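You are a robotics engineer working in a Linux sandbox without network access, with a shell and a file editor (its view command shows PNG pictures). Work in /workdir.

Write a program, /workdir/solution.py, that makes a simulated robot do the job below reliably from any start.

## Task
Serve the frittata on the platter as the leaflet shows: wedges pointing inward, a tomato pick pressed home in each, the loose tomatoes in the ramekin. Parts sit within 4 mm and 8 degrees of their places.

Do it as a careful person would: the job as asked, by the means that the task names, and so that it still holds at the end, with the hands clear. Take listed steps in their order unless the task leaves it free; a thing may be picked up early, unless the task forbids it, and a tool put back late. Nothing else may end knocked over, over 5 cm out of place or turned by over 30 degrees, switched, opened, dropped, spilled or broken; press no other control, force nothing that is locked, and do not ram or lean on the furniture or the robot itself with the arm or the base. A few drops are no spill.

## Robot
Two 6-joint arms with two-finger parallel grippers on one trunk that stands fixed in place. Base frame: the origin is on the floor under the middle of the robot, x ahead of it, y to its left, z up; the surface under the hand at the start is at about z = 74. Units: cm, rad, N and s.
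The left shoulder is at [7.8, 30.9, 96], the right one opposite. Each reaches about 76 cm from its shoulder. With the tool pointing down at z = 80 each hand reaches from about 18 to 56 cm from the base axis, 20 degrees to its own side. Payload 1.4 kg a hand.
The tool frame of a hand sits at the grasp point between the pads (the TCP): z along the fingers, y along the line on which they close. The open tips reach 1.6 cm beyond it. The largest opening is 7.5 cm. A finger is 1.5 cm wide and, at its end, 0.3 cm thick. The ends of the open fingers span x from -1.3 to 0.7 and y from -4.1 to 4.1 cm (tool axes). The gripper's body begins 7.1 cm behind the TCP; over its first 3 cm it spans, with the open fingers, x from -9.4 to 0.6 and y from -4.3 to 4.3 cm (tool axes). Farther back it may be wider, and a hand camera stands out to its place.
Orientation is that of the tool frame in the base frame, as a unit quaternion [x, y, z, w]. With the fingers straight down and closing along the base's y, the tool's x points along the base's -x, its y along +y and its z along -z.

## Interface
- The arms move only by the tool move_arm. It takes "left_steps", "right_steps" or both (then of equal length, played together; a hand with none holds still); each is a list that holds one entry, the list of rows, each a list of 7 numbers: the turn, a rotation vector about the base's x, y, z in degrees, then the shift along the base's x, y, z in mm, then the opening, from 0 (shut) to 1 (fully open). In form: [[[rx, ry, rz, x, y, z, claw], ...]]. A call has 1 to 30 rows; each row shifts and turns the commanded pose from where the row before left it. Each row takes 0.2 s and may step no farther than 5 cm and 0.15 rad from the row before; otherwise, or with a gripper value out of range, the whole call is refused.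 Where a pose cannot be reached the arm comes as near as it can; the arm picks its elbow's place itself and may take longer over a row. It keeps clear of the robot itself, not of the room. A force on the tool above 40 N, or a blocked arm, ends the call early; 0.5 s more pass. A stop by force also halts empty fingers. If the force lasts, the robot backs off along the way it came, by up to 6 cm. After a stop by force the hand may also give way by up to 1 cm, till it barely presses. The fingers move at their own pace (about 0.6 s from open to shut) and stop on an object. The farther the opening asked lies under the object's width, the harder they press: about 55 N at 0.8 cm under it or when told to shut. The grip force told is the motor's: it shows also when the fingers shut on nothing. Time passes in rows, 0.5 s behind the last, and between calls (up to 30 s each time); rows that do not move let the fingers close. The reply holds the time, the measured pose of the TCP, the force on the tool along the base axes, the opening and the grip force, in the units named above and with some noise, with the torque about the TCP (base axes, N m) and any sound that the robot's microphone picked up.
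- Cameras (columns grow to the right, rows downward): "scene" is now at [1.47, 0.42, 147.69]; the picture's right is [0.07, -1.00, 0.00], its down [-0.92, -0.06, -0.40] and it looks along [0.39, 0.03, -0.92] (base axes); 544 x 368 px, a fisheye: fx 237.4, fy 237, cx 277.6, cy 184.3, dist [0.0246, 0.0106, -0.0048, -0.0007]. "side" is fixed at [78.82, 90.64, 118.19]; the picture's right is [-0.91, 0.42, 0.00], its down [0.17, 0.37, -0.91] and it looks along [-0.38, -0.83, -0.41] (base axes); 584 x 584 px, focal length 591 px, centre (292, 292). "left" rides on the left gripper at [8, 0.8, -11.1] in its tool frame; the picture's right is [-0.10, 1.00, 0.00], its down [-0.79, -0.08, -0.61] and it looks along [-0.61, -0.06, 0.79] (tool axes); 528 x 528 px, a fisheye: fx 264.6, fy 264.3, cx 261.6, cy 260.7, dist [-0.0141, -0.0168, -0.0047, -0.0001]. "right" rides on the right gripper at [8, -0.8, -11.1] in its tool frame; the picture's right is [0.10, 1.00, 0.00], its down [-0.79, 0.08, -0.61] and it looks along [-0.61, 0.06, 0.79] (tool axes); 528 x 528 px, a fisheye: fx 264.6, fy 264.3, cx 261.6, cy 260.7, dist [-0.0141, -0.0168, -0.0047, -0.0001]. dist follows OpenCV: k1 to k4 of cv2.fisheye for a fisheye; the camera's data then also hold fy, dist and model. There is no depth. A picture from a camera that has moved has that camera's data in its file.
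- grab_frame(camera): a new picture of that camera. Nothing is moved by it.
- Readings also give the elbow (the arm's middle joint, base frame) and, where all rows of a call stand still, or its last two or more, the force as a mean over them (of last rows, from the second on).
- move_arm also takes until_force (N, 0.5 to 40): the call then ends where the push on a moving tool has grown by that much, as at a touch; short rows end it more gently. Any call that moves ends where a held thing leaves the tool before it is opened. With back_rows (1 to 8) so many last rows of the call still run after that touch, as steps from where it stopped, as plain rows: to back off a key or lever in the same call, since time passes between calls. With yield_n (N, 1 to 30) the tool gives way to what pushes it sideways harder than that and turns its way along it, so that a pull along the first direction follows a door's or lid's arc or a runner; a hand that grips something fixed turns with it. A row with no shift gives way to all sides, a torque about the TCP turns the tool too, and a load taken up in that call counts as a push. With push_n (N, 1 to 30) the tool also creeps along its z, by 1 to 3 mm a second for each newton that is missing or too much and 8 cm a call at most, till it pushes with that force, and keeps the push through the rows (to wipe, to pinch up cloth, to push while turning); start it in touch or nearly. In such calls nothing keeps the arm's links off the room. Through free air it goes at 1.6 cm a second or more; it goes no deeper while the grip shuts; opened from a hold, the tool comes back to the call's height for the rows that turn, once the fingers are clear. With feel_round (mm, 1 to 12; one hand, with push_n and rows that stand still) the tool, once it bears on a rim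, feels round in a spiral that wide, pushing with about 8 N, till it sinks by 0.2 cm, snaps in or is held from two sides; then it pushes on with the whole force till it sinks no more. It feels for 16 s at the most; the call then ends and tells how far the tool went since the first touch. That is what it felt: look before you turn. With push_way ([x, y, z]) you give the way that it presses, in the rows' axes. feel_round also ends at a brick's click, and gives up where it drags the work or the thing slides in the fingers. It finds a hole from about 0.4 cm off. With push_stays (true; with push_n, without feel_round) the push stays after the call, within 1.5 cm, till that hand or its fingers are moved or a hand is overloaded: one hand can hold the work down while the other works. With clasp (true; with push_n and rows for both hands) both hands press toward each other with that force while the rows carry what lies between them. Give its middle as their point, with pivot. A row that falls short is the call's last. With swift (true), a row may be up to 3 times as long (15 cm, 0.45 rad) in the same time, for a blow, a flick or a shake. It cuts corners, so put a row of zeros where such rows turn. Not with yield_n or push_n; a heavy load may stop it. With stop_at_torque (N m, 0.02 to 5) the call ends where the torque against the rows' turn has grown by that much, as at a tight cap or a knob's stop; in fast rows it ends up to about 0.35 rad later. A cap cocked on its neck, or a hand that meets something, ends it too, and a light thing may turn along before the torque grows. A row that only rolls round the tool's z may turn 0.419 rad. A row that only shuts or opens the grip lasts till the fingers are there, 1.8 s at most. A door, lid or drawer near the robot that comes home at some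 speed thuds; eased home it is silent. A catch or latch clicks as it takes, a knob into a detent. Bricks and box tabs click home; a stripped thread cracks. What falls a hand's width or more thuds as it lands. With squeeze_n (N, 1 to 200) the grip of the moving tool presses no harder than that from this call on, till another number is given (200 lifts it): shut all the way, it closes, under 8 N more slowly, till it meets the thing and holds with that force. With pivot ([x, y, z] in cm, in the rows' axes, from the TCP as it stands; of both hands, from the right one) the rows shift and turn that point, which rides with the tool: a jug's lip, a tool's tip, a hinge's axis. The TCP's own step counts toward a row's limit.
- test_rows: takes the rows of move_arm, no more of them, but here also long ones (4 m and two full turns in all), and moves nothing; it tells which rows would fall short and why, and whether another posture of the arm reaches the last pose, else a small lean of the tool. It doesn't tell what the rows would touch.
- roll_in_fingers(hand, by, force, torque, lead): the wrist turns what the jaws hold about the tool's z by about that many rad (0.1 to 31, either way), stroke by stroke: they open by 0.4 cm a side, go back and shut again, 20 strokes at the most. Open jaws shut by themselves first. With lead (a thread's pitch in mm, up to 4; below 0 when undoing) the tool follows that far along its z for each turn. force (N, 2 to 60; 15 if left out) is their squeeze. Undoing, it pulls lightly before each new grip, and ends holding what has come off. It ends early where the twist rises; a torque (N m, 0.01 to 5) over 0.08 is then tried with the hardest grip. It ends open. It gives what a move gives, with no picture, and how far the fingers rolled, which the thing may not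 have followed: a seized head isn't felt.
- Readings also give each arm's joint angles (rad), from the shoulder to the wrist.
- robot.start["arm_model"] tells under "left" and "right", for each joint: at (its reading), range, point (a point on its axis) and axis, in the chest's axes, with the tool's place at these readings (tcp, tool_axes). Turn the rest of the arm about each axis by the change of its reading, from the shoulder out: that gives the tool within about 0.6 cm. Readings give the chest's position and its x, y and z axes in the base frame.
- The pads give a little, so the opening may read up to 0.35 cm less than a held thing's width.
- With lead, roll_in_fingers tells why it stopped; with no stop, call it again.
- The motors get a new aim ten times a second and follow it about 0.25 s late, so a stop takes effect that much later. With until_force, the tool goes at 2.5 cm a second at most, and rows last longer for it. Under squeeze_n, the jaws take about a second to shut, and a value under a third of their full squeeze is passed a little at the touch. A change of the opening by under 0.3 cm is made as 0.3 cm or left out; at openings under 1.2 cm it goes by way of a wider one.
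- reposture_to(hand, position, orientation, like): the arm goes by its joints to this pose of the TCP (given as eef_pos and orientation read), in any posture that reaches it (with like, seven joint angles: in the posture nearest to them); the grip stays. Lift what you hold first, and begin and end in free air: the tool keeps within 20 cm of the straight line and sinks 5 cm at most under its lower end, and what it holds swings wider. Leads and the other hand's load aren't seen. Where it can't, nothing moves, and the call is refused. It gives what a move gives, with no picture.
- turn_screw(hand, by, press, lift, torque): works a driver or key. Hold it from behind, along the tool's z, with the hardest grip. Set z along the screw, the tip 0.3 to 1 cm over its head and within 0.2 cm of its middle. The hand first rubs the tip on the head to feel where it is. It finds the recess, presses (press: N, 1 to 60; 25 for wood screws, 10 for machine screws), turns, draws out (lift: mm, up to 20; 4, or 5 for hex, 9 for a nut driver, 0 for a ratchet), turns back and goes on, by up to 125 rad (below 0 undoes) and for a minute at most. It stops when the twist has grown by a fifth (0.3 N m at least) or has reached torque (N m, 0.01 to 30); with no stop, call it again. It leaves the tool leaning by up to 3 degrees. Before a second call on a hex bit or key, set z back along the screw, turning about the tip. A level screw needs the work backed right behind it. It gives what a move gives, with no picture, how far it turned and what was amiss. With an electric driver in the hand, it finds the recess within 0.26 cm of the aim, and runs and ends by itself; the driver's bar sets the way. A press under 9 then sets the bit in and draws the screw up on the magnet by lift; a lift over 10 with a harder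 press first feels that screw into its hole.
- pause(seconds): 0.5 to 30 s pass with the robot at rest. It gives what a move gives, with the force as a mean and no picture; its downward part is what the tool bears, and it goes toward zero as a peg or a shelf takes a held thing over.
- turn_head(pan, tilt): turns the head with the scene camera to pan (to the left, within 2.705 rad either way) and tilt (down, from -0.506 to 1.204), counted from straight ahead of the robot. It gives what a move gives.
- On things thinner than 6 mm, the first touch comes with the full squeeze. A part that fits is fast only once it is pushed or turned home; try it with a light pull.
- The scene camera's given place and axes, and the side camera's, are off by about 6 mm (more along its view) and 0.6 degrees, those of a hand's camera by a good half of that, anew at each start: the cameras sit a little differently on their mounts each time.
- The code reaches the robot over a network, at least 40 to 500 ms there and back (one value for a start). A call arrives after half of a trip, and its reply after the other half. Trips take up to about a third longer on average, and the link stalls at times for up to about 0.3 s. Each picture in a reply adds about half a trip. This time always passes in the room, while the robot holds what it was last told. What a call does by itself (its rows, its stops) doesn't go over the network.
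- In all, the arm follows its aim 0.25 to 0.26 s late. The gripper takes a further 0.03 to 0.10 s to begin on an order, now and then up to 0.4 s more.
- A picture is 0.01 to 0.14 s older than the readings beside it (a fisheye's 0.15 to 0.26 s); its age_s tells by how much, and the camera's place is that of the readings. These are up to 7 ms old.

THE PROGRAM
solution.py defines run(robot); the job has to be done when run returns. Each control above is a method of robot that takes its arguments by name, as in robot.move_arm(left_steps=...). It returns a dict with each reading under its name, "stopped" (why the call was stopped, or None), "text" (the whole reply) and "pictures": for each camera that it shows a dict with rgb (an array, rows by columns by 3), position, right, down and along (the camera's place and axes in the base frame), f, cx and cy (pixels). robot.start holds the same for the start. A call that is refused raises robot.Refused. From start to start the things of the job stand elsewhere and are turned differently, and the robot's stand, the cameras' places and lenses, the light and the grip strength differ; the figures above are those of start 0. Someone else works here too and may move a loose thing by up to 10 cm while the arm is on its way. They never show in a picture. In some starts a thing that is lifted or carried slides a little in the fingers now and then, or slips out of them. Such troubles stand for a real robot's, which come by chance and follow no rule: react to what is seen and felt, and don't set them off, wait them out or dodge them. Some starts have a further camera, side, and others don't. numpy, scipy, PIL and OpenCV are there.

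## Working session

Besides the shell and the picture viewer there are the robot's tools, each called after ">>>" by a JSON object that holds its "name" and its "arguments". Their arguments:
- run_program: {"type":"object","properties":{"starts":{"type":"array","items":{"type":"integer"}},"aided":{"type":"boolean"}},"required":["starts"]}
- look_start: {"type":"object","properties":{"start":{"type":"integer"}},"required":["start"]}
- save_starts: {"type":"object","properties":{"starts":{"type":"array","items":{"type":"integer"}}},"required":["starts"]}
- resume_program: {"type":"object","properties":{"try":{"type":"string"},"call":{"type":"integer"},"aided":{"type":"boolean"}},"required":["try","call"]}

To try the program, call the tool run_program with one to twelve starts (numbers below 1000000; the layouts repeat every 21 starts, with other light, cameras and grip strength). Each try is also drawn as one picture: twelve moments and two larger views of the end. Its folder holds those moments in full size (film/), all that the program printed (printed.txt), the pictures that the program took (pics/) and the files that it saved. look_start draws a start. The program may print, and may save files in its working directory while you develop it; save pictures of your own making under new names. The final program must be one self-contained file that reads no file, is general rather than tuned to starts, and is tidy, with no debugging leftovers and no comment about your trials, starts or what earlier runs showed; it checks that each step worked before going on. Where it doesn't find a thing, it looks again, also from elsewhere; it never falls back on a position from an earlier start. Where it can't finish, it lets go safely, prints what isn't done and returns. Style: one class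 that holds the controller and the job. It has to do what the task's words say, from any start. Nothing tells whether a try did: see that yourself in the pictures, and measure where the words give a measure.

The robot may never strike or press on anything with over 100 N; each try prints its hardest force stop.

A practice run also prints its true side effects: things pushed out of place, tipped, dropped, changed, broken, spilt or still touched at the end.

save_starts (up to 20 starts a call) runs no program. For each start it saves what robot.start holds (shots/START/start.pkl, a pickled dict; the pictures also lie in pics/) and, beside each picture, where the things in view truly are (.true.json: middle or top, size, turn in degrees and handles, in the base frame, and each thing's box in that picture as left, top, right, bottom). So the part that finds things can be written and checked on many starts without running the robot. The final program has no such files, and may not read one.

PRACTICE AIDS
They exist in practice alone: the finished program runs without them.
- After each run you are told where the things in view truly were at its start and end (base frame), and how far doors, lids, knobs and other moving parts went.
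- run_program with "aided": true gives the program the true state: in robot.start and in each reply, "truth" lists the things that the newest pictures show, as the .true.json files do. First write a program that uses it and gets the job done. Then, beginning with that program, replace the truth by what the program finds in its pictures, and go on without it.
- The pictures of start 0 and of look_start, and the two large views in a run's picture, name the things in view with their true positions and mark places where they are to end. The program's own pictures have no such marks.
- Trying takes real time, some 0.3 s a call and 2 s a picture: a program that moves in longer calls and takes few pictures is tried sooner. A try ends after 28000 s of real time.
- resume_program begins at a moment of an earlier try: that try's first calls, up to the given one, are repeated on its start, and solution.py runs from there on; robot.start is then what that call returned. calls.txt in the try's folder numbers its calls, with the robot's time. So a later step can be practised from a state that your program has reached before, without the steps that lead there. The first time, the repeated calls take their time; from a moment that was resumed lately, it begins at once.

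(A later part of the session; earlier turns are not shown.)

```bash
cd /workdir; cat src/b_wfind.py src/c_room.py
```

```text
# ---------------------------------------------------------------- finding things

CELL = 0.4
MAP = np.stack(np.meshgrid(np.arange(20, 90, CELL), np.arange(-64, 74, CELL), [TABLE], indexing="ij"), -1)[:, :, 0]
COUNTS = {"platter": 1, "board": 1, "holder": 1, "tray": 1, "ramekin": 1, "tomato": 4, "wedge": 6, "pick": 6}
FIXTURES = ("platter", "board", "holder", "tray")
# The heights above the table at which the origin of a thing lies when it rests flat.
RESTS = {"ramekin": (0, FLOOR), "tomato": (1.19, 1.19 + FLOOR, 1.59 + FLOOR), "pick": (1.19,), "wedge": (1.3, 1.3 + FLOOR, 2.5)}
LEAST_MATCH = {"wedge": 0.72, "tomato": 0.7, "ramekin": 0.6}
ON_ITS_SIDE = about(0, np.pi / 2) @ about(2, deg(15.6))
YAWS = about(2, deg(np.arange(0, 360, 10)))
# How a kind is searched for: the levels at which the views are merged, the heights of its origin, its rotations.
SEARCHES = {
    "platter": ((1.0,), (0,), YAWS[:1]), "ramekin": ((1.0, 2.6), (0,), YAWS[:1]), "board": ((1.1,), (0,), YAWS[:18]),
    "holder": ((2.3,), (0,), YAWS[:18]), "tray": ((0.5,), (0,), YAWS[:18]),
    "tomato": ((1.2, 2.0, 2.8, 3.6), (1.2, 2.0, 2.8), YAWS[:1]),
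    "wedge": ((0.7, 1.9, 3.1, 4.3), (1.3, 2.5), np.concatenate([YAWS, YAWS @ ON_ITS_SIDE])),
}


def tie(thing, tilt, yaw, aside, height, anchor=None):
    """Says how well the pose of a thing is known."""
    thing.anchor = thing.pose if anchor is None else anchor
    thing.hold = np.diag(np.array([tilt, tilt, yaw, aside, aside, height]) ** -2.0)
    return thing


def make_thing(kind, frame):
    thing = Record(kind=kind, parts=SHAPES[kind], pose=frame, match=0.0, shown=0, due=0, home=False, tries=0, laid_aside=False)
    return tie(thing, *{"wedge": (0.2, 0.3, 2, 0.8), "pick": (0.3, 0.3, 2, 0.8), "tomato": (0.01, 0.01, 2, 0.8),
                        "ramekin": (0.03, 0.01, 2, 0.4)}.get(kind, (0.002, 0.2, 3, 0.02)))


def let_rest(thing):
    """Ties a thing to the surface under it if it seems to lie flat on it."""
    rests = TABLE + np.array(RESTS.get(thing.kind, [0]))
    rest = rests[np.argmin(np.abs(rests - thing.pose[2, 3]))]
    rolls = thing.kind in ("tomato", "pick")
    tilt, yaw = {"tomato": (0.001, 0.001), "ramekin": (0.05, 0.001)}.get(thing.kind, (0.3, 0.3))
    near = abs(rest - max(thing.pose[2, 3], rests[0])) < (0.4 if thing.kind == "ramekin" else 0.22)
    if near and (rolls or thing.pose[2, 2] > np.cos(deg(4))):
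        level = rot(thing.pose) if rolls else about(2, heading(thing.pose[:3, 0]))
        return tie(thing, tilt if rolls else 0.003, yaw, 2, 0.03, pose(level, [*thing.pose[:2, 3], rest]))
    return tie(thing, tilt, yaw, 2, 0.8)


def fall(thing):
    """How far a tomato falls when it is let go; all else is set down."""
    rests = TABLE + np.array(RESTS["tomato"])
    return thing.pose[2, 3] - rests[rests < thing.pose[2, 3] + 0.3].max(initial=rests[0]) if thing.kind == "tomato" else 0


def table_colour(views):
    """The colour of the table in one camera; most of the near half of the map is bare."""
    colours = []
    for view in views:
        pixels, seen = in_sight(view, MAP[5:105:3, 50:290:3])
        colours.append(sample(view.colour, pixels[seen]))
    return np.median(np.concatenate(colours), 0)


def shares(views, points, tint, blockers=()):
    """The share of the views that show a tint at each point; near and steep views count most."""
    total, weights = 0, 1e-4
    for view in views:
        pixels, seen = in_sight(view, points, blockers)
        away, colour = points - pos(view.eye), sample(view.colour, pixels) - view.arm.table
        weight = seen * (np.abs(away[..., 2]) + 2) / norm(away) ** 2
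        total, weights = total + weight * np.interp(colour @ TINTS[tint], RAMPS[tint], (0, 1)), weights + weight
    return total / weights


def likely_poses(layers, kind, rotations, heights):
    """Poses at which a shape fills a volume of shares, with little around it: clusters of rivals, best first."""
    part = SHAPES[kind][0]
    steps = CELL * np.arange(-int(part.size / CELL) - 4, int(part.size / CELL) + 5)
    patch = np.stack(np.meshgrid(steps, steps, [0], indexing="ij"), -1)[:, :, 0]
    frames, scores = [], []
    for rotation, height in itertools.product(rotations, heights):
        local = np.array([patch + (level - height) * UP for level in layers]) @ rotation
        depth = (local @ part.planes[:, :3].T + part.planes[:, 3]).max(-1)
        inside, around = (depth < 0) & (depth > -3), (depth > 0.2) & (depth < 1.3)
        around &= (np.array(list(layers)) > height + (part.points @ rotation[2]).min())[:, None, None]
        if inside.any():
            kernels = inside / inside.sum() - 0.8 * around / around.sum()
            scores.append(sum(cv2.filter2D(share, -1, kernel, borderType=cv2.BORDER_CONSTANT) for share, kernel in zip(layers.values(), kernels)))
            frames.append(pose(rotation, height * UP))
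    scores, frames = np.array(scores), np.array(frames)
    best = scores.max(0)
    tops = np.argwhere((best == ndimage.maximum_filter(best, 7)) & (best > 0.1))
    clusters = []
    for i, j in sorted(tops, key=lambda top: -best[tuple(top)]):
        window = np.s_[max(i - 5, 0):i + 6, max(j - 5, 0):j + 6]
        local = scores[:, window[0], window[1]].reshape(len(frames), -1)
        rivals = []
        for k in np.argsort(-local.max(1)):
            frame = shifted(frames[k], MAP[window].reshape(-1, 3)[local[k].argmax()])
            if local[k].max() < 0.75 * best[i, j] or len(rivals) == 4:
                break
            if all(norm(twist_to(frame, rival) * [2, 2, 2, 0.6, 0.6, 1]) > 1 for rival in rivals):
                rivals.append(frame)
        clusters.append(rivals)
    return clusters


def pick_through(views, centre, blockers=()):
    """The pose of a pick with its tomato here that best explains the green around it, and how green that is."""
    yaw, rise = grid(deg(np.arange(0, 360, 10)), deg([-90, -65, -40, -15, 10, 35, 60, 90]))
    frames = pose(about(2, yaw) @ about(1, np.pi / 2 - rise), centre)
    slices = apply(frames, np.vstack([ring(1.1, -1.55, 12), ring(0.5, -1.8, 4)]))
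    green = shares(views, slices, "green", [*blockers, (SHAPES["tomato"][0], frames[0])]).mean(-1)
    return frames[green.argmax()], green.max()


def fitted(views, kind, frames, others):
    """The thing that fits the views best, from these first guesses at its pose."""
    rivals = []
    for frame in frames:
        rivals.append(make_thing(kind, frame))
        if kind in FIXTURES:
            adjust(views, rivals[-1:], (6, 4), others, reach=24)
        adjust(views, rivals[-1:], (4, 2, 1.2), others, reach=6)
        if rivals[-1].match > 0.8:
            break
    return max(rivals, key=lambda thing: thing.match * thing.shown ** 0.25)


def candidates(views, kind):
    """Clusters of poses at which the views suggest a thing of this kind."""
    levels, heights, rotations = SEARCHES[kind]
    layers = {level: shares(views, MAP + level * UP, SHAPES[kind][0].tint).astype(np.float32) for level in levels}
    return likely_poses(layers, kind, rotations, heights)


def find_things(views, known):
    """The things in the views that are not among the known ones."""
    things = list(known)
    for kinds in (("ramekin",), ("wedge",), ("board",), ("holder",), ("tray",), ("tomato", "pick")):
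        clusters = candidates(views, kinds[0]) if any(missing(things, kind) for kind in kinds) else []
        for rivals in clusters[:40]:
            if any(missing(things, kind) for kind in kinds) and not taken(things, kinds[0], rivals[0]):
                thing = fitted(views, kinds[0], rivals, things)
                if "pick" in kinds:
                    frame, green = pick_through(views, pos(thing.pose), parts_of(things))
                    thing = fitted(views, "pick", [frame], things) if green > 0.35 else thing
                if missing(things, thing.kind) and plausible(views, thing, things):
                    things.append(let_rest(thing))
    return things[len(known):]


def missing(things, kind):
    return COUNTS[kind] - sum(thing.kind == kind or (kind == "pick" and pierced(thing)) for thing in things)


def taken(things, kind, frame):
    """Whether a thing of this kind would lie in one of the things."""
    middle = apply(frame, [SHAPES[kind][0].middle])
    size, round_thing = SHAPES[kind][0].size, kind in ("tomato", "pick")
    return any(distance_to(thing, middle)[0] < (0.9 if round_thing else 0.2)
               or (thing.kind == kind and norm(pos(thing.pose) - pos(frame)) < 0.6 * size)
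               for thing in things if round_thing or thing.kind not in ("tomato", "pick"))


def plausible(views, thing, others):
    """Whether a fitted thing lies on the edges, is filled with its tint and has a place of its own."""
    part = thing.parts[0]
    inner = apply(thing.pose, part.middle + 0.75 * (part.points - part.middle))
    filled = shares(views, inner, part.tint, parts_of(others)).mean() if thing.kind in ("wedge", "tomato") else 1
    return (thing.match > LEAST_MATCH.get(thing.kind, 0.5) and thing.shown > 20 and filled > 0.55
            and -0.5 < apply(thing.pose, part.points)[:, 2].min() - TABLE < 4 and not taken(others, thing.kind, thing.pose))


def align_ribs(views, platter, others, span=31):
    """Turns the model of the platter onto its ribs, which show as light strips between dark lines."""
    turns = deg(np.arange(-span, span + 0.1, 0.5))
    rib, radius = grid(np.arange(6) * SECTOR, np.arange(6.0, 13.5))
    tops, aside = radius[:, None] * polar(turns[:, None] + rib) + 1.2 * UP, 0.4 * polar(turns[:, None] + rib + np.pi / 2)
    contrast = 0
    for view in views:
        pixels, seen = in_sight(view, apply(platter.pose, np.array([tops, tops + aside, tops - aside])), parts_of(others))
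        middle, left, right = sample(view.colour, pixels)[..., 2]
        contrast += (np.clip(2 * np.minimum(middle - left, middle - right), -0.1, 0.4) * seen.all(0)).sum(1)
    (found,), (strength,) = peaks(contrast[None], turns)
    if strength > 2:
        platter.pose = platter.pose @ pose(about(2, found), np.zeros(3))


def hole_depth(views, wedge, others):
    """How much darker than its surroundings the spot of the hole is on the wedge's top; 0 if no view shows it."""
    spots = HOLE + np.vstack([[0, 0, 0], ring(0.13, 0, 6)])[:, None] + np.vstack([[0, 0, 0], ring(0.55, 0, 8)])
    total, weights = 0, 0.02
    for view in views:
        pixels, seen = in_sight(view, apply(wedge.pose, spots), parts_of(others))
        light, away = sample(view.colour, pixels)[..., 2], pos(view.eye) - apply(wedge.pose, HOLE)
        weight = seen.all() * max(unit(away) @ wedge.pose[:3, 2] - 0.25, 0) * (20 / norm(away)) ** 2
        total, weights = total + weight * (np.percentile(light[:, 1:], 25, axis=1) - light[:, 0]).max(), weights + weight
    return total / weights


def among(thing, things):
    return any(thing is other for other in things)


def but(things, *left_out):
    return [thing for thing in things if not among(thing, left_out)]


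def hold_still(thing, loose, leeway=0.1):
    """Ties a thing to its pose, so that a single view moves it across the line of sight but not along it."""
    if loose:
        return let_rest(thing)
    if thing.kind in FIXTURES:
        return tie(thing, 0.001, 0.1 * leeway, leeway, 0.01, let_rest(thing).anchor)
    return tie(thing, 0.2 * leeway, 0.2 * leeway, leeway, 0.05)


def make_out(views, things, arms):
    """Adds what the views show to the things; the better the things are known, the better the arms' flaws are."""
    if missing(things, "platter"):
        for rivals in candidates(views, "platter")[:1]:
            things.insert(0, make_thing("platter", rivals[0]))
    adjust(views, things[:1], (6, 4, 2.5, 1.5), things[1:], reach=30, arms=arms)
    for _ in range(4):
        new = find_things(views, things)
        things += new
        rough = [thing for thing in things if thing.kind in FIXTURES[1:]]
        for widths in (2, 1.2, 1), (1,):
            adjust(views, [let_rest(thing) for thing in but(things, *rough)], widths, rough, arms=arms)
        adjust(views, rough, (3, 2, 1.2), but(things, *rough), reach=6)
        if not new or not any(missing(things, kind) for kind in COUNTS):
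            break


def vanished(thing, things):
    """Whether the last fit of a known thing had it in sight and did not find it, or found one of the others."""
    if thing.kind not in FIXTURES and taken(but(things, thing), thing.kind, thing.pose):
        return True
    return thing.due > 16 and thing.match < 0.6 * LEAST_MATCH.get(thing.kind, 0.6)


def still_there(views, things):
    """Those of the things that the views show where they were."""
    for thing in things:
        adjust(views, [hold_still(thing, not thing.home)], (3, 1.5), but(things, thing), reach=6)
    return [thing for thing in things if not vanished(thing, things)]


# ---------------------------------------------------------------- obstacles

TALL = 30.0
BODY_MIDDLE, BODY_HALF = np.array([0.0, 0.0, 80.0]), np.array([18.0, 46.5, 9.0])


def unknown_heights():
    """What is taken for granted before the survey: the room above the middle of the table is free."""
    return np.where((MAP[..., 0] > 72) | (MAP[..., 1] < -43.5), TALL, 8.0)


def strangeness(view, things):
    """For each pixel, from 0 to 1: how unlike wood its colour is, and the same with dark patches counted in."""
    yellow, red, light = np.moveaxis(view.colour - view.arm.table, -1, 0)
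    coloured = np.max([-yellow / 0.14, -red / 0.07, (yellow - np.maximum(red, 0)) / 0.2, red / 0.35], 0)
    dark = cv2.morphologyEx(light, cv2.MORPH_BLACKHAT, np.ones((35, 35))) / 0.4
    known = np.zeros(light.shape, np.uint8)
    for part, frame in parts_of(things):
        cv2.fillPoly(known, [np.int32(project(view, apply(frame, outline(part, apply(inverse(frame), pos(view.eye)))[0])))], 1)
    return np.clip(2 * np.dstack([coloured, np.maximum(coloured, dark)]) - 1.3, 0, 1) * (1 - cv2.dilate(known, np.ones((5, 5))))[..., None]


def map_heights(views, things):
    """The height of whatever else stands on the table: up to where many views see bare wood through it."""
    heights, left = np.zeros(MAP.shape[:2] + (2,)), np.ones(MAP.shape[:2], bool)
    for part, frame in parts_of(things):
        spots = (apply(frame, part.points) - MAP[0, 0])[:, 1::-1] / CELL
        left &= cv2.fillConvexPoly(np.zeros(left.shape), cv2.convexHull(np.int32(spots.round())), 1) == 0
    left = np.dstack([ndimage.binary_erosion(left, iterations=2, border_value=1)] * 2)
    blockers = parts_of(thing for thing in things if thing.kind in ("ramekin", "wedge"))
    images = [strangeness(view, things) for view in views]
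    for level in np.r_[0.8:8:0.8, 9:TALL:2]:
        cells = left[..., 1].copy()
        points, covered, total, weights = MAP[cells] + level * UP, 0, 0, 1e-4
        for view, image in zip(views, images):
            pixels, seen = in_sight(view, points, blockers)
            weight = (seen / norm(points - pos(view.eye)))[:, None]
            total, weights = total + weight * sample(image, pixels), weights + weight
            covered += in_sight(view, points)[1][:, None]
        left[cells] &= np.where(covered > 1, total > 0.6 * weights, unknown_heights()[cells][:, None] > level)
        left = ndimage.binary_opening(left, np.ones((2, 2, 1)))
        heights[left] = level + (0.8 if level < 8 else 2)
    # The robot's own body shows behind the map's near edge. What is merely dark and flat is a shadow.
    heights[:10] = heights[10]
    return np.where(heights[..., 1] > 3.5, heights[..., 1], heights[..., 0])


def distance_field(heights):
    """The distance to the nearest obstacle, up to 7 cm, in layers above the table."""
    flat = np.array([cv2.distanceTransform((heights <= z).astype(np.uint8), cv2.DIST_L2, 5) for z in np.arange(0, TALL, CELL)])
    flat = np.clip((flat - 1) * CELL, -CELL, 7)
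    field = flat.copy()
    for i in range(1, int(7 / CELL)):
        field[i:] = np.minimum(field[i:], np.hypot(flat[:-i], (i - 0.5) * CELL))
    return np.moveaxis(field, 0, -1)


def room_around(scene, points):
    """The distance from points to the mapped obstacles, the robot's body, the things and the table.

    The table's top is known best of all, so it counts as a little farther off than it is.
    """
    flat = points.reshape(-1, 3)
    room = ndimage.map_coordinates(scene.field, ((flat - MAP[0, 0]) / CELL).T, order=1, mode="nearest")
    room = np.minimum(room, np.maximum(2 * (flat[:, 2] - TABLE) + 0.1, -1))
    room = np.minimum(room, (np.abs(flat - BODY_MIDDLE) - BODY_HALF).max(1) - 1.5)
    low = np.flatnonzero(flat[:, 2] < TABLE + 13)
    for thing in scene.things:
        span = max(norm(part.middle) + part.size for part in thing.parts) + 4
        near = low[norm(flat[low] - pos(thing.pose)) < span]
        room[near] = np.minimum(room[near], distance_to(thing, flat[near]))
    return room.reshape(points.shape[:-1])


def clearance(scene, arm, q, gap, load=None):
    """For each posture, the least room around the hand, the links and the points of a load, given in the tool's frame."""
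    tools, (links, radii) = tool_pose(arm, q), link_spheres(arm, q)
    points, radii = [hand_points(tools, gap), links], np.r_[HAND[:, 3], radii]
    if load is not None:
        points, radii = points + [apply(tools, load)], np.r_[radii, np.zeros(len(load))]
    return (room_around(scene, np.concatenate(points, -2)) - radii).min(-1)


def arms_apart(arm, q, other, other_q):
    (mine, my_radii), (theirs, their_radii) = arm_spheres(arm, q), arm_spheres(other, other_q)
    return (norm(mine[..., :, None, :] - theirs[..., None, :, :]) - my_radii[:, None] - their_radii).min((-1, -2))
```

```bash
cd /workdir; sed -n 345,412p src/a_geometry.py; cat src/d_plan.py
```

```text
    rows = []
    for z in np.r_[1.6:-1:-0.5, -1.5:-7:-1.0]:
        front, back, thick = (np.interp(-z, -FINGER[:, 0], FINGER[:, i]) for i in (1, 2, 3))
        for x in np.linspace(back, front, 2 + int((front - back) / (0.8 if z > -1 else 1.5))):
            rows += [(x, side * y, z, 0 if z > -1 else 0.15, side) for side in (1, -1) for y in (0, thick)]
    rows += [(x, y, z, 1.2, 0) for x, y, z in zip(*grid(np.linspace(-8.4, -0.2, 6), np.linspace(-3.5, 3.5, 5), [-7.4, -9.3]))]
    rows += [(-4.4, 0, z, 3.6, 0) for z in (-11.5, -14, -16.5)] + [(x, 0, -12, 1.2, 0) for x in (0, 2, 4, 6)]
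    return np.array(rows + [(8.9, y, -12, 1.7, 0) for y in (-0.8, 0.8)])


HAND = hand_spheres()


def hand_points(tool, gap):
    return apply(tool, HAND[:, :3] + np.multiply.outer(np.multiply.outer(gap, HAND[:, 4] / 2), [0, 1, 0]))


def true_angles(arm, reading=None, way=None):
    reading, way = (arm.reading, arm.way) if reading is None else (reading, way)
    return reading + joint_flaws(arm.flaws, joint_loads(arm, reading), way) + arm.slack


def true_pose(arm):
    return tool_pose(arm, true_angles(arm))


def hand_parts(tool, gap):
    fingers = [(part, tool @ pose(np.eye(3), [0, side * gap / 2, 0])) for side, part in FINGER_PARTS]
    return fingers + [(part, tool) for part in PALM_PARTS]


def link_spheres(arm, q):
    """Centres and radii of spheres that fill the arm's links."""
    shoulder, elbow, end, wrist, _ = skeleton(arm, q)
    spans = [(shoulder, elbow, (0.4, 0.6, 0.8, 1.0), 5.0), (elbow, end, (0.2, 0.4, 0.6, 0.8), 4.8), (end, wrist, (0, 0.6), 4.2)]
    return (np.stack([a + t * (b - a) for a, b, steps, _ in spans for t in steps], -2),
            np.array([radius for _, _, steps, radius in spans for _ in steps]))


def arm_spheres(arm, q):
    """A coarse hull of a whole arm, to keep the two arms apart."""
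    links, radii = link_spheres(arm, q)
    hand = [[-4.4, 0, -14], [-4.2, 0, -7], [-1, 0, -1], [7, 0, -12]]
    return np.concatenate([links, apply(tool_pose(arm, q), hand)], -2), np.r_[radii, 5, 7.5, 5, 4]


def distance_to(thing, points):
    """Signed distance from points to a thing, good up to a few cm."""
    local = apply(inverse(thing.pose), points)
    if thing.kind in SECTIONS:
        flat, out = np.c_[norm(local[:, :2]), local[:, 2]], []
        for r0, z0, r1, z1, thick in SECTIONS[thing.kind]:
            offset, span = flat - [r0, z0], np.array([r1 - r0, z1 - z0])
            out.append(norm(offset - np.outer(np.clip(offset @ span / (span @ span), 0, 1), span)) - thick)
        if thing.kind == "platter":
            aside = flat[:, 0] * np.sin(wrap(heading(local), SECTOR))
            out.append(norm(np.c_[aside, flat[:, 0] - np.clip(flat[:, 0], 4, 14), np.maximum(flat[:, 1] - 0.95, 0)]) - 0.25)
        return np.min(out, 0)
    return np.min([norm(local - part.middle) - part.radius if part.radius
                   else (local @ part.planes[:, :3].T + part.planes[:, 3]).max(1) for part in thing.parts], 0)


def parts_of(things):
    return [(part, thing.pose) for thing in things for part in thing.parts]


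def corners(thing):
    return np.vstack([part.points for part in thing.parts])


# ---------------------------------------------------------------- planning

HOVER = 4.5
PAD = np.array([0.05, 0.0, 1.0])
FINGERTIP = np.array([0.2, 0.0, 1.3])
TILTS = deg(np.r_[-45:30:7.5, 30:66:4])
FLIPS = np.array([0, np.pi])
RIM_GAP = 2.0


def strain(arm, q):
    """What speaks against postures for coming near a joint's stop or the end of the reach; infinite beyond it."""
    room = joint_room(arm, q)
    return np.where(room < 0, np.inf, 12 * np.maximum(0.25 - room, 0) ** 2 + 5 * np.maximum(0.8 - q[..., 2], 0) ** 2)


def crowding(room):
    return np.where(room < 0.05, np.inf, 6 * np.maximum(0.8 - room, 0) ** 2)


def raised(arm, tool, height):
    """The pose from which the hand comes down to this one. A wedge comes tip first, past the ramekin's flaring rim."""
    if not arm.load:
        return backed(tool, height)
    return shifted(tool, height * (UP + 0.2 * (arm.load.kind == "wedge") * rot(tool) @ arm.held[:3, 0]))


def entry_strain(arm, tools):
    return strain(arm, joint_angles(arm, tools)) + 0.3 * strain(arm, joint_angles(arm, backed(tools, HOVER)))


def entry_room(scene, arm, tools, gaps):
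    """The least room around the hand on its way down to these poses."""
    return np.min([clearance(scene, arm, joint_angles(arm, backed(tools, height)), gaps) + 0.15 * height
                   for height in (0, 1, 2.5)], 0)


def without(scene, *things):
    return Record(things=but(scene.things, *things), field=scene.field, lane=scene.lane)


def cheapest(costs, surcharge, patience=2000):
    """The index and the total of the best choice, where the surcharge is too slow to be reckoned for all."""
    order = np.argsort(costs)[:min(np.isfinite(costs).sum(), patience)]
    best, least = None, np.inf
    for first in range(0, len(order), 100):
        chunk = order[first:first + 100]
        if costs[chunk[0]] >= least - 0.05:
            break
        totals = costs[chunk] + surcharge(chunk)
        if totals.min() < least:
            best, least = chunk[totals.argmin()], totals.min()
    return best, least


def on_its_side(thing):
    return thing.kind == "wedge" and abs(thing.pose[2, 2]) < 0.6


def tip_angle(held):
    """How far a held pick's tip points from the fingers' way toward the camera."""
    return np.arctan2(-held[..., 0, 2], -held[..., 2, 2])


def pinches_slice(held):
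    """Whether fingers that close on a pick's tomato would meet the slice under it first."""
    x, y, z = np.moveaxis(apply(held, ring(1.33, -1.28, 24)), -1, 0)
    front, back = (np.interp(-z, -FINGER[:, 0], FINGER[:, i]) for i in (1, 2))
    return ((np.abs(y) > 1.1) & (z < 1.7) & (x < front + 0.1) & (x > back - 0.1)).any(-1)


def grasps(thing):
    """Poses of the tool that take hold of a thing, the openings to come with, and what speaks against each."""
    at, banks = pos(thing.pose), deg(np.arange(-32, 33, 8))
    if thing.kind == "ramekin":
        around, flip, skew, bank, tilt = grid(deg(np.arange(0, 360, 15)), FLIPS, deg([-30, -15, 0, 15, 30]), 2 * banks[2:-2], TILTS)
        seats = pose(about(2, around) @ about(0, deg(-15)), at + 3.8 * polar(around + np.pi / 2) + 2.2 * UP)
        gaps, costs = np.full(len(tilt), 2.6), (skew / 0.3) ** 2 + (bank / 0.25) ** 2
    elif on_its_side(thing):
        flip, skew, bank, tilt = grid(FLIPS, deg([-12, 0, 12]), banks[1:-1], TILTS)
        seats = pose(about(2, heading(thing.pose[:3, 2]) + np.pi / 2), apply(thing.pose, [1.6, 0, 0]))
        gaps, costs = np.full(len(tilt), 4.4), (skew / 0.25) ** 2 + (bank / 0.22) ** 2
    elif thing.kind == "wedge":
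        along, rise, spare, flip, skew, bank, tilt = grid([0.6, 1.4, 2.3], [0, 0.4], [1.4, 2.3], FLIPS, deg([-12, 0, 12]), banks[1:-1], TILTS)
        # The fingers bear on the tapered sides with that edge of theirs which is nearest to the wide end.
        edges = apply(placed(tool_rotation(flip, 0 * bank, tilt), PAD, (rise - 0.1)[:, None] * UP), FINGER_EDGES)
        high, low = (np.where(edges[..., 2] < level, edges[..., 0], -9).max(1) for level in (1.1, 0.1))
        seats = thing.pose @ pose(np.eye(3), np.c_[along - high, 0 * along, rise - 0.1])
        gaps = 2.85 + 0.56 * along + spare
        costs = (skew / 0.25) ** 2 + (bank / 0.22) ** 2 + (along - 1.4) ** 2 + rise + 2 * (high - low) ** 2
    elif thing.kind == "tomato":
        rise, gaps, flip, skew, bank, tilt = grid([0, 0.2, 0.35], [3.1, 3.9], FLIPS, deg(np.arange(-90, 90, 10)), banks, TILTS)
        seats, costs = pose(np.eye(3), at + rise[:, None] * UP), (bank / 0.4) ** 2 + (rise / 0.25) ** 2
    else:
        along, rise, narrow, flip, skew, bank, tilt = grid([0, 0.3, -2.9], [0, 0.25], [0, 0.8], FLIPS, deg(np.arange(-40, 41, 10)), banks, TILTS)
        seats = pose(about(2, heading(thing.pose[:3, 2])), at + np.outer(along, thing.pose[:3, 2]) + rise[:, None] * UP)
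        gaps, costs = np.where(along < 0, 2.3, 4.0) - narrow, (bank / 0.4) ** 2 + (rise / 0.25) ** 2 + np.where(along < 0, 6, along)
    tools = seats @ placed(tool_rotation(flip + skew, bank, tilt), PAD, np.zeros(3))
    if thing.kind == "pick":
        held = inverse(tools) @ thing.pose
        costs = costs + np.where(along < 0, (held[:, 1, 2] / 0.4) ** 2, (held[:, 1, 2] / 0.25) ** 2 + 2 * pinches_slice(held))
    return Record(tools=tools, gaps=gaps, costs=costs + 0.5 * (tilt - 0.25) ** 2)


def plan_grasp(scene, arm, thing, places=None):
    """The best grasp from which the thing can go to one of the places; with none given, a pick is to be pivoted."""
    options = grasps(thing)
    costs = options.costs + entry_strain(arm, options.tools)
    able = np.isfinite(costs)
    tools, gaps, costs = options.tools[able], options.gaps[able], costs[able]
    holds, ends = inverse(thing.pose) @ tools, tools.copy()
    if places:
        onward = np.full(len(tools), np.inf)
        for frame, cost in zip(places.frames, places.costs):
            totals = cost + strain(arm, joint_angles(arm, frame @ holds))
            ends[totals < onward], onward = frame @ holds[totals < onward], np.minimum(onward, totals)
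        costs = costs + onward
    elif thing.kind == "pick":
        held = inverse(holds)
        costs[(tip_angle(held) < deg(40)) | (np.abs(held[:, 1, 2]) > 0.3) | (norm(pos(held) - PAD) > 0.6)] = np.inf

    def surcharge(k):
        after = crowding(entry_room(without(scene, thing), arm, ends[k], gaps[k]) + 0.1) if places else 0
        return crowding(entry_room(scene, arm, tools[k], gaps[k])) + after

    best, cost = cheapest(costs, surcharge)
    return None if best is None else Record(arm=arm, thing=thing, tool=tools[best], gap=gaps[best], cost=cost)


def plan_release(scene, arm, places):
    """The best of the places for what the hand holds, and how wide to open there."""
    choice, spare = grid(np.arange(len(places.frames)), [1.8, 1.2, 0.7])
    tools = places.frames[choice] @ inverse(arm.held)
    costs = places.costs[choice] + entry_strain(arm, tools) + 0.5 * (1.8 - spare) ** 2
    costs += 0.7 * np.abs(joint_angles(arm, shifted(tools, HOVER * UP)) - arm.reading).max(1)
    best, cost = cheapest(costs, lambda k: crowding(entry_room(scene, arm, tools[k], arm.gap + spare[k]) + 0.1))
    return None if best is None else Record(frame=places.frames[choice[best]], gap=arm.gap + spare[best], cost=cost)


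def on_platter(platter, angle, radius, height):
    return platter.pose @ pose(about(2, angle), radius * polar(angle) + height * UP)


def slots(platter):
    return on_platter(platter, (np.arange(6) + 0.5) * SECTOR, WEDGE_PLACE, FLOOR + 1.3)


def ramekin_places(platter):
    return Record(frames=on_platter(platter, deg(np.arange(0.0, 360, 10)), 0, FLOOR), costs=np.zeros(36))


def tomato_places(arm, platter, ramekin, tomatoes):
    """Places in the ramekin beside the tomatoes there: the leaflet's square, from the far side, and as low as can be."""
    angle, drop = grid(deg(np.arange(0, 360, 15)), [0.1, 0.5, 0.9, 1.3, 1.8])
    spots = pos(ramekin.pose) + 1.75 * polar(angle + heading(platter.pose[:3, 0])) + (1.58 + drop[:, None]) * UP
    costs = 0.6 * drop ** 2 + 2 * np.sin(2 * angle) ** 2 - 0.15 * (norm(spots[:, :2] - arm.base[:2]) - norm(pos(ramekin.pose)[:2] - arm.base[:2]))
    for tomato in tomatoes:
        away = spots - pos(tomato.pose)
        costs += np.where(norm(away) < 2.4, np.inf, 4 * np.maximum(2.5 - norm(away[:, :2]), 0) ** 2)
    spot, yaw, bank, tilt = grid(np.flatnonzero(np.isfinite(costs)), deg(np.arange(-60, 61, 20)), deg([-15, 0, 15]), deg(np.arange(10, 46, 7)))
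    rotations = tool_rotation(heading(pos(ramekin.pose) - arm.base) + yaw, bank, tilt)
    return Record(frames=pose(rotations @ rot(arm.held), spots[spot]), costs=costs[spot] + bank ** 2)


def levelled(thing):
    """The rotation nearest to the thing's in which it lies at rest."""
    axis = thing.pose[:3, 2]
    if thing.kind == "pick":
        return turn_between(axis, polar(heading(axis)) - 0.08 * UP) @ rot(thing.pose)
    if on_its_side(thing):
        faces = SHAPES["wedge"][0].planes[:, :3] @ rot(thing.pose).T
        return turn_between(faces[faces[:, 2].argmin()], -UP) @ rot(thing.pose)
    return turn_between(axis, UP * np.sign(axis[2])) @ rot(thing.pose)


def spare_places(scene, arm, user, thing):
    """Free places on the table where an arm can lay a thing so that it is handy for the arm that is to use it."""
    x, y = grid(np.arange(27, 56, 2.0), np.arange(-44, 50, 2.0))
    spots, scene = np.c_[x, y, TABLE + 0 * x], without(scene, thing)
    room = room_around(scene, spots[:, None] + np.vstack([ring(0, 2, 1), ring(2.8, 2, 8), ring(5.5, 2, 16)])).min(1)
    costs = np.where(room < 1.5, np.inf, 0.5 * (4.1 - room) ** 2) + 0.02 * norm(spots - pos(thing.pose))
    for base in (arm.base, user.base):
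        costs += (np.maximum(np.abs(norm(spots[:, :2] - base[:2]) - 38) - 4, 0) / 4) ** 2
    costs += np.interp(norm(spots[:, None] - scene.lane).min(1) - RIM, [6, 6.5, 8, 10], [200, 4, 1, 0])
    best = np.argsort(costs)[:9:4]
    spot, yaw, askew = grid(best, deg(np.arange(0, 360, 15)), [0, 1])
    rotations = about(2, yaw) @ np.array([levelled(thing), rot(thing.pose)])[askew]
    frames = pose(rotations, spots[spot] + (0.03 - (rotations[:, 2] @ corners(thing).T).min(1))[:, None] * UP)
    # A wedge that lies crosswise can be taken from either end; a pick is best taken from beyond its tip.
    outward = heading(spots[spot] - user.base)
    off = {"wedge": wrap(heading(rotations[:, :, 1]) - outward, np.pi), "pick": wrap(heading(rotations[:, :, 2]) - outward)}.get(thing.kind, 0)
    return Record(frames=frames, costs=costs[spot] - costs[best[0]] + 2 * off ** 2 + 8 * askew)


def plan_shove(scene, arm, wedge):
    """A push with the shut fingertips that topples a wedge off its side, or swings its tip round to where it can be taken."""
    if on_its_side(wedge):
        up = np.sign(wedge.pose[2, 1])
        after = wedge.pose @ pose(about(0, up * np.pi / 2), [0, -1.0 * up, -3.1])
        pushes = [([2.6, 1.3 * up, 3.0], [2.6, 1.3 * up, -2.2], pose(about(2, heading(after[:3, 0])), pos(after)))]
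    else:
        pushes = [([-2.6, 2.6 * side, 0.1], [-2.6, -2.8 * side, 0.1], wedge.pose @ placed(about(2, side * deg(35)), [2.7, 0, 0], [2.7, 0, 0]))
                  for side in (1, -1)]
    yaw, bank, tilt = grid(heading(pos(wedge.pose) - arm.base) + deg(np.arange(-90, 91, 15)), deg([-30, -15, 0, 15, 30]), TILTS)
    plans = []
    for start, end, after in pushes:
        starts, ends = (placed(tool_rotation(yaw, bank, tilt), FINGERTIP, apply(wedge.pose, point)) for point in (start, end))
        off = wrap(heading(after[:3, 0]) - heading(pos(after) - arm.base), np.pi)
        costs = entry_strain(arm, starts) + entry_strain(arm, ends) + bank ** 2 + 0.5 * tilt ** 2 + 2 * off ** 2
        best, cost = cheapest(costs, lambda k: crowding(entry_room(scene, arm, starts[k], 0.0))
                              + crowding(entry_room(without(scene, wedge), arm, ends[k], 0.0)))
        if best is not None:
            plans.append(Record(start=starts[best], end=ends[best], after=after, cost=cost))
    return min(plans, key=lambda plan: plan.cost, default=None)


def workplace(scene, arms, platter):
    """A place for the platter at which both arms reach all over it."""
    spots = np.stack(grid(np.arange(41.5, 50, 0.5), platter.pose[1, 3] + np.arange(-3, 3.1, 0.5), [TABLE]), -1)
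    fixed = without(scene, platter, *(thing for thing in scene.things if thing.kind not in FIXTURES))
    room = room_around(fixed, spots[:, None] + ring(RIM, 1, 48)).min(1)
    costs = 8 * np.maximum(2 - room, 0) ** 2 + 0.02 * sum(norm(spots - arm.base) ** 2 for arm in arms)
    return spots[costs.argmin()]


def plan_slide(scene, arm, platter, way):
    """The best pinch on the near rim with which a hand can draw or push the platter along a way."""
    off, flip, lean, tilt = grid(deg(np.arange(-12, 13, 3)), FLIPS, deg([10, 20, 30]), deg(np.arange(-40, 41, 10)))
    around = heading(-np.sign(way[0]) * way) + off
    seats = pose(about(2, around - np.pi / 2) @ about(0, -lean), pos(platter.pose) + 14.12 * polar(around) + 1.03 * UP)
    tools = seats @ placed(tool_rotation(flip, 0 * flip, tilt), FINGERTIP, np.zeros(3))
    costs = entry_strain(arm, tools) + entry_strain(arm, shifted(tools, way)) + 3 * (lean - 0.45) ** 2 + tilt ** 2 + 20 * off ** 2
    around_it = without(scene, platter, *(thing for thing in scene.things if rides(platter, thing)))
    best, cost = cheapest(costs, lambda k: crowding(0.15 + np.minimum(entry_room(scene, arm, tools[k], RIM_GAP),
                                                                      entry_room(around_it, arm, shifted(tools[k], way), RIM_GAP))))
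    return None if best is None else Record(arm=arm, tool=tools[best], cost=cost)


PEG = np.array([0.1, 0.0, 0.7])
PEG_RADIUS = 3.1
# A pick is turned in the fingers until its tip leans by this much from their way.
TIP_ANGLE = deg(41)


def peg_poses(tool, held, rotation, angles, backs=0.0):
    """Poses of the helping hand whose shut fingertips lie across the stick of a held pick at these angles, or so far short of it."""
    angles, backs = np.broadcast_arrays(np.atleast_1d(angles), backs)
    offsets = PEG_RADIUS * np.stack([np.sin(angles), np.full(len(angles), -held[1, 2]), np.cos(angles)], -1)
    return placed(rotation, PEG + np.outer(backs, UP), apply(tool, pos(held) + offsets))


def plan_pivot(scene, arm, helper):
    """Where the two hands meet to turn a pick: the holding hand's pose and the helping hand's rotation."""
    spots = np.stack(grid(np.arange(34, 45, 2), np.arange(-16, 1, 2), TABLE + np.arange(10, 20)), -1)
    yaw = heading(spots - helper.base)
    tools = placed(tool_rotation(yaw + np.pi / 2, 0 * yaw, deg(10) + 0 * yaw), PAD, spots)
    rotations = about(2, yaw) @ about(1, deg(-65)) @ about(2, -np.pi / 2) @ DOWNWARD
    pegs = joint_angles(helper, np.array([peg_poses(tool, arm.held, rotation, deg([150, 90, 30])) for tool, rotation in zip(tools, rotations)]))
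    q = joint_angles(arm, tools)
    costs = strain(arm, q) + strain(helper, pegs).max(1) + 0.15 * spots[:, 2] + 0.004 * norm(spots[:, :2] - [41, -6]) ** 2
    swept = PAD + np.vstack([ring(4, 0, 12)[:, [0, 2, 1]]])
    best, _ = cheapest(costs, lambda k: crowding(np.minimum(clearance(scene, arm, q[k], arm.gap, swept),
                                                            clearance(scene, helper, pegs[k], 0.0).min(1)) - 1.5))
    if best is None:
        raise RuntimeError("no room to turn the pick")
    return tools[best], rotations[best]


def pick_places(wedge, held):
    """Poses of a held pick that stands pressed home in a wedge."""
    upright = turn_between(held[:3, 2], UP) @ rot(held)
    return Record(frames=pose(about(2, deg(np.arange(0, 360, 6))) @ upright, apply(wedge.pose, PICK_SEAT)), costs=np.zeros(60))


def load_points(arm):
    """The corners of what the hand holds, in the tool's frame."""
    if arm.load:
        return apply(arm.held, np.vstack([part.points[::1 + len(part.points) // 20] for part in arm.load.parts]))
    return None


def detours(arm, start, goal):
    """Lists of postures that end at the goal: the direct way first, then higher ones and ones nearer to the robot."""
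    def lifted(q, up, back):
        return joint_angles(arm, shifted(tool_pose(arm, q), up * UP - back * polar(q[0])))

    yield [goal]
    for up, back in ((3, 0), (6, 0), (6, 6), (12, 4), (16, 14)):
        yield [lifted((start + goal) / 2, up, back), goal]
        yield [lifted(start, up, back), lifted(goal, up, back), goal]
        yield [lifted(start, up, back), lifted((start + goal) / 2, up + 3, back + 8), lifted(goal, up, back), goal]


def viewpoint(scene, arm, point, earlier=(), wanted=UP, distances=(6, 10)):
    """A posture from which the hand's camera looks at a point, from another side than the earlier views did."""
    yaw, bank, tilt, aside, ahead = grid(heading(point - arm.base) + deg(np.arange(-100, 101, 20)), deg([-30, -15, 0, 15, 30]),
                                         deg(np.arange(-30, 46, 15)), [2.5, 7], distances)
    tools = placed(tool_rotation(yaw, bank, tilt), np.c_[aside, 0 * aside, ahead], point)
    q, sights = joint_angles(arm, tools), unit(pos(tools @ arm.seat) - point)
    costs = 4 * (1 - sights @ wanted) + 0.3 * np.abs(q - arm.reading).max(1) + 0.05 * ahead + strain(arm, q)
    for view in earlier:
        costs += 3 * np.exp(-(norm(sights - unit(pos(view.eye) - point)) / 0.45) ** 2)
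    best, _ = cheapest(costs, lambda k: crowding(clearance(scene, arm, q[k], FULL_GAP, load_points(arm)) - 1.2))
    if best is None:
        raise RuntimeError("no place to look from")
    return q[best]


def in_place(things, platter, thing, tolerance):
    """Whether a thing is where the leaflet shows it."""
    served = [other for other in things if other.home]
    if thing.kind == "tomato":
        spots = [apply(inverse(other.pose), pos(thing.pose)) for other in served if other.kind == "ramekin"]
        return any(norm(spot[:2]) < 2.8 and spot[2] < 2.6 for spot in spots)
    if thing.kind == "pick":
        return False
    # The ramekin is centred by its ring as soon as it stands on the floor.
    places, tolerance = (slots(platter), tolerance) if thing.kind == "wedge" else (ramekin_places(platter).frames, 0.45)
    errors = np.array([twist_to(place, thing.pose) for place in places])
    return bool(((norm(errors[:, 3:5]) < tolerance) & (np.abs(errors[:, 5]) < 0.4) & (norm(errors[:, :3]) < deg(6))).any())


def rides(platter, thing):
    return thing is not platter and norm(apply(inverse(platter.pose) @ thing.pose, corners(thing))[:, :2]).max() < RIM


def in_the_way(thing, lane, margin):
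    """Whether a thing lies where the platter would be at one of these places."""
    return norm((apply(thing.pose, corners(thing))[:, None] - lane)[..., :2]).min() < RIM + margin
```

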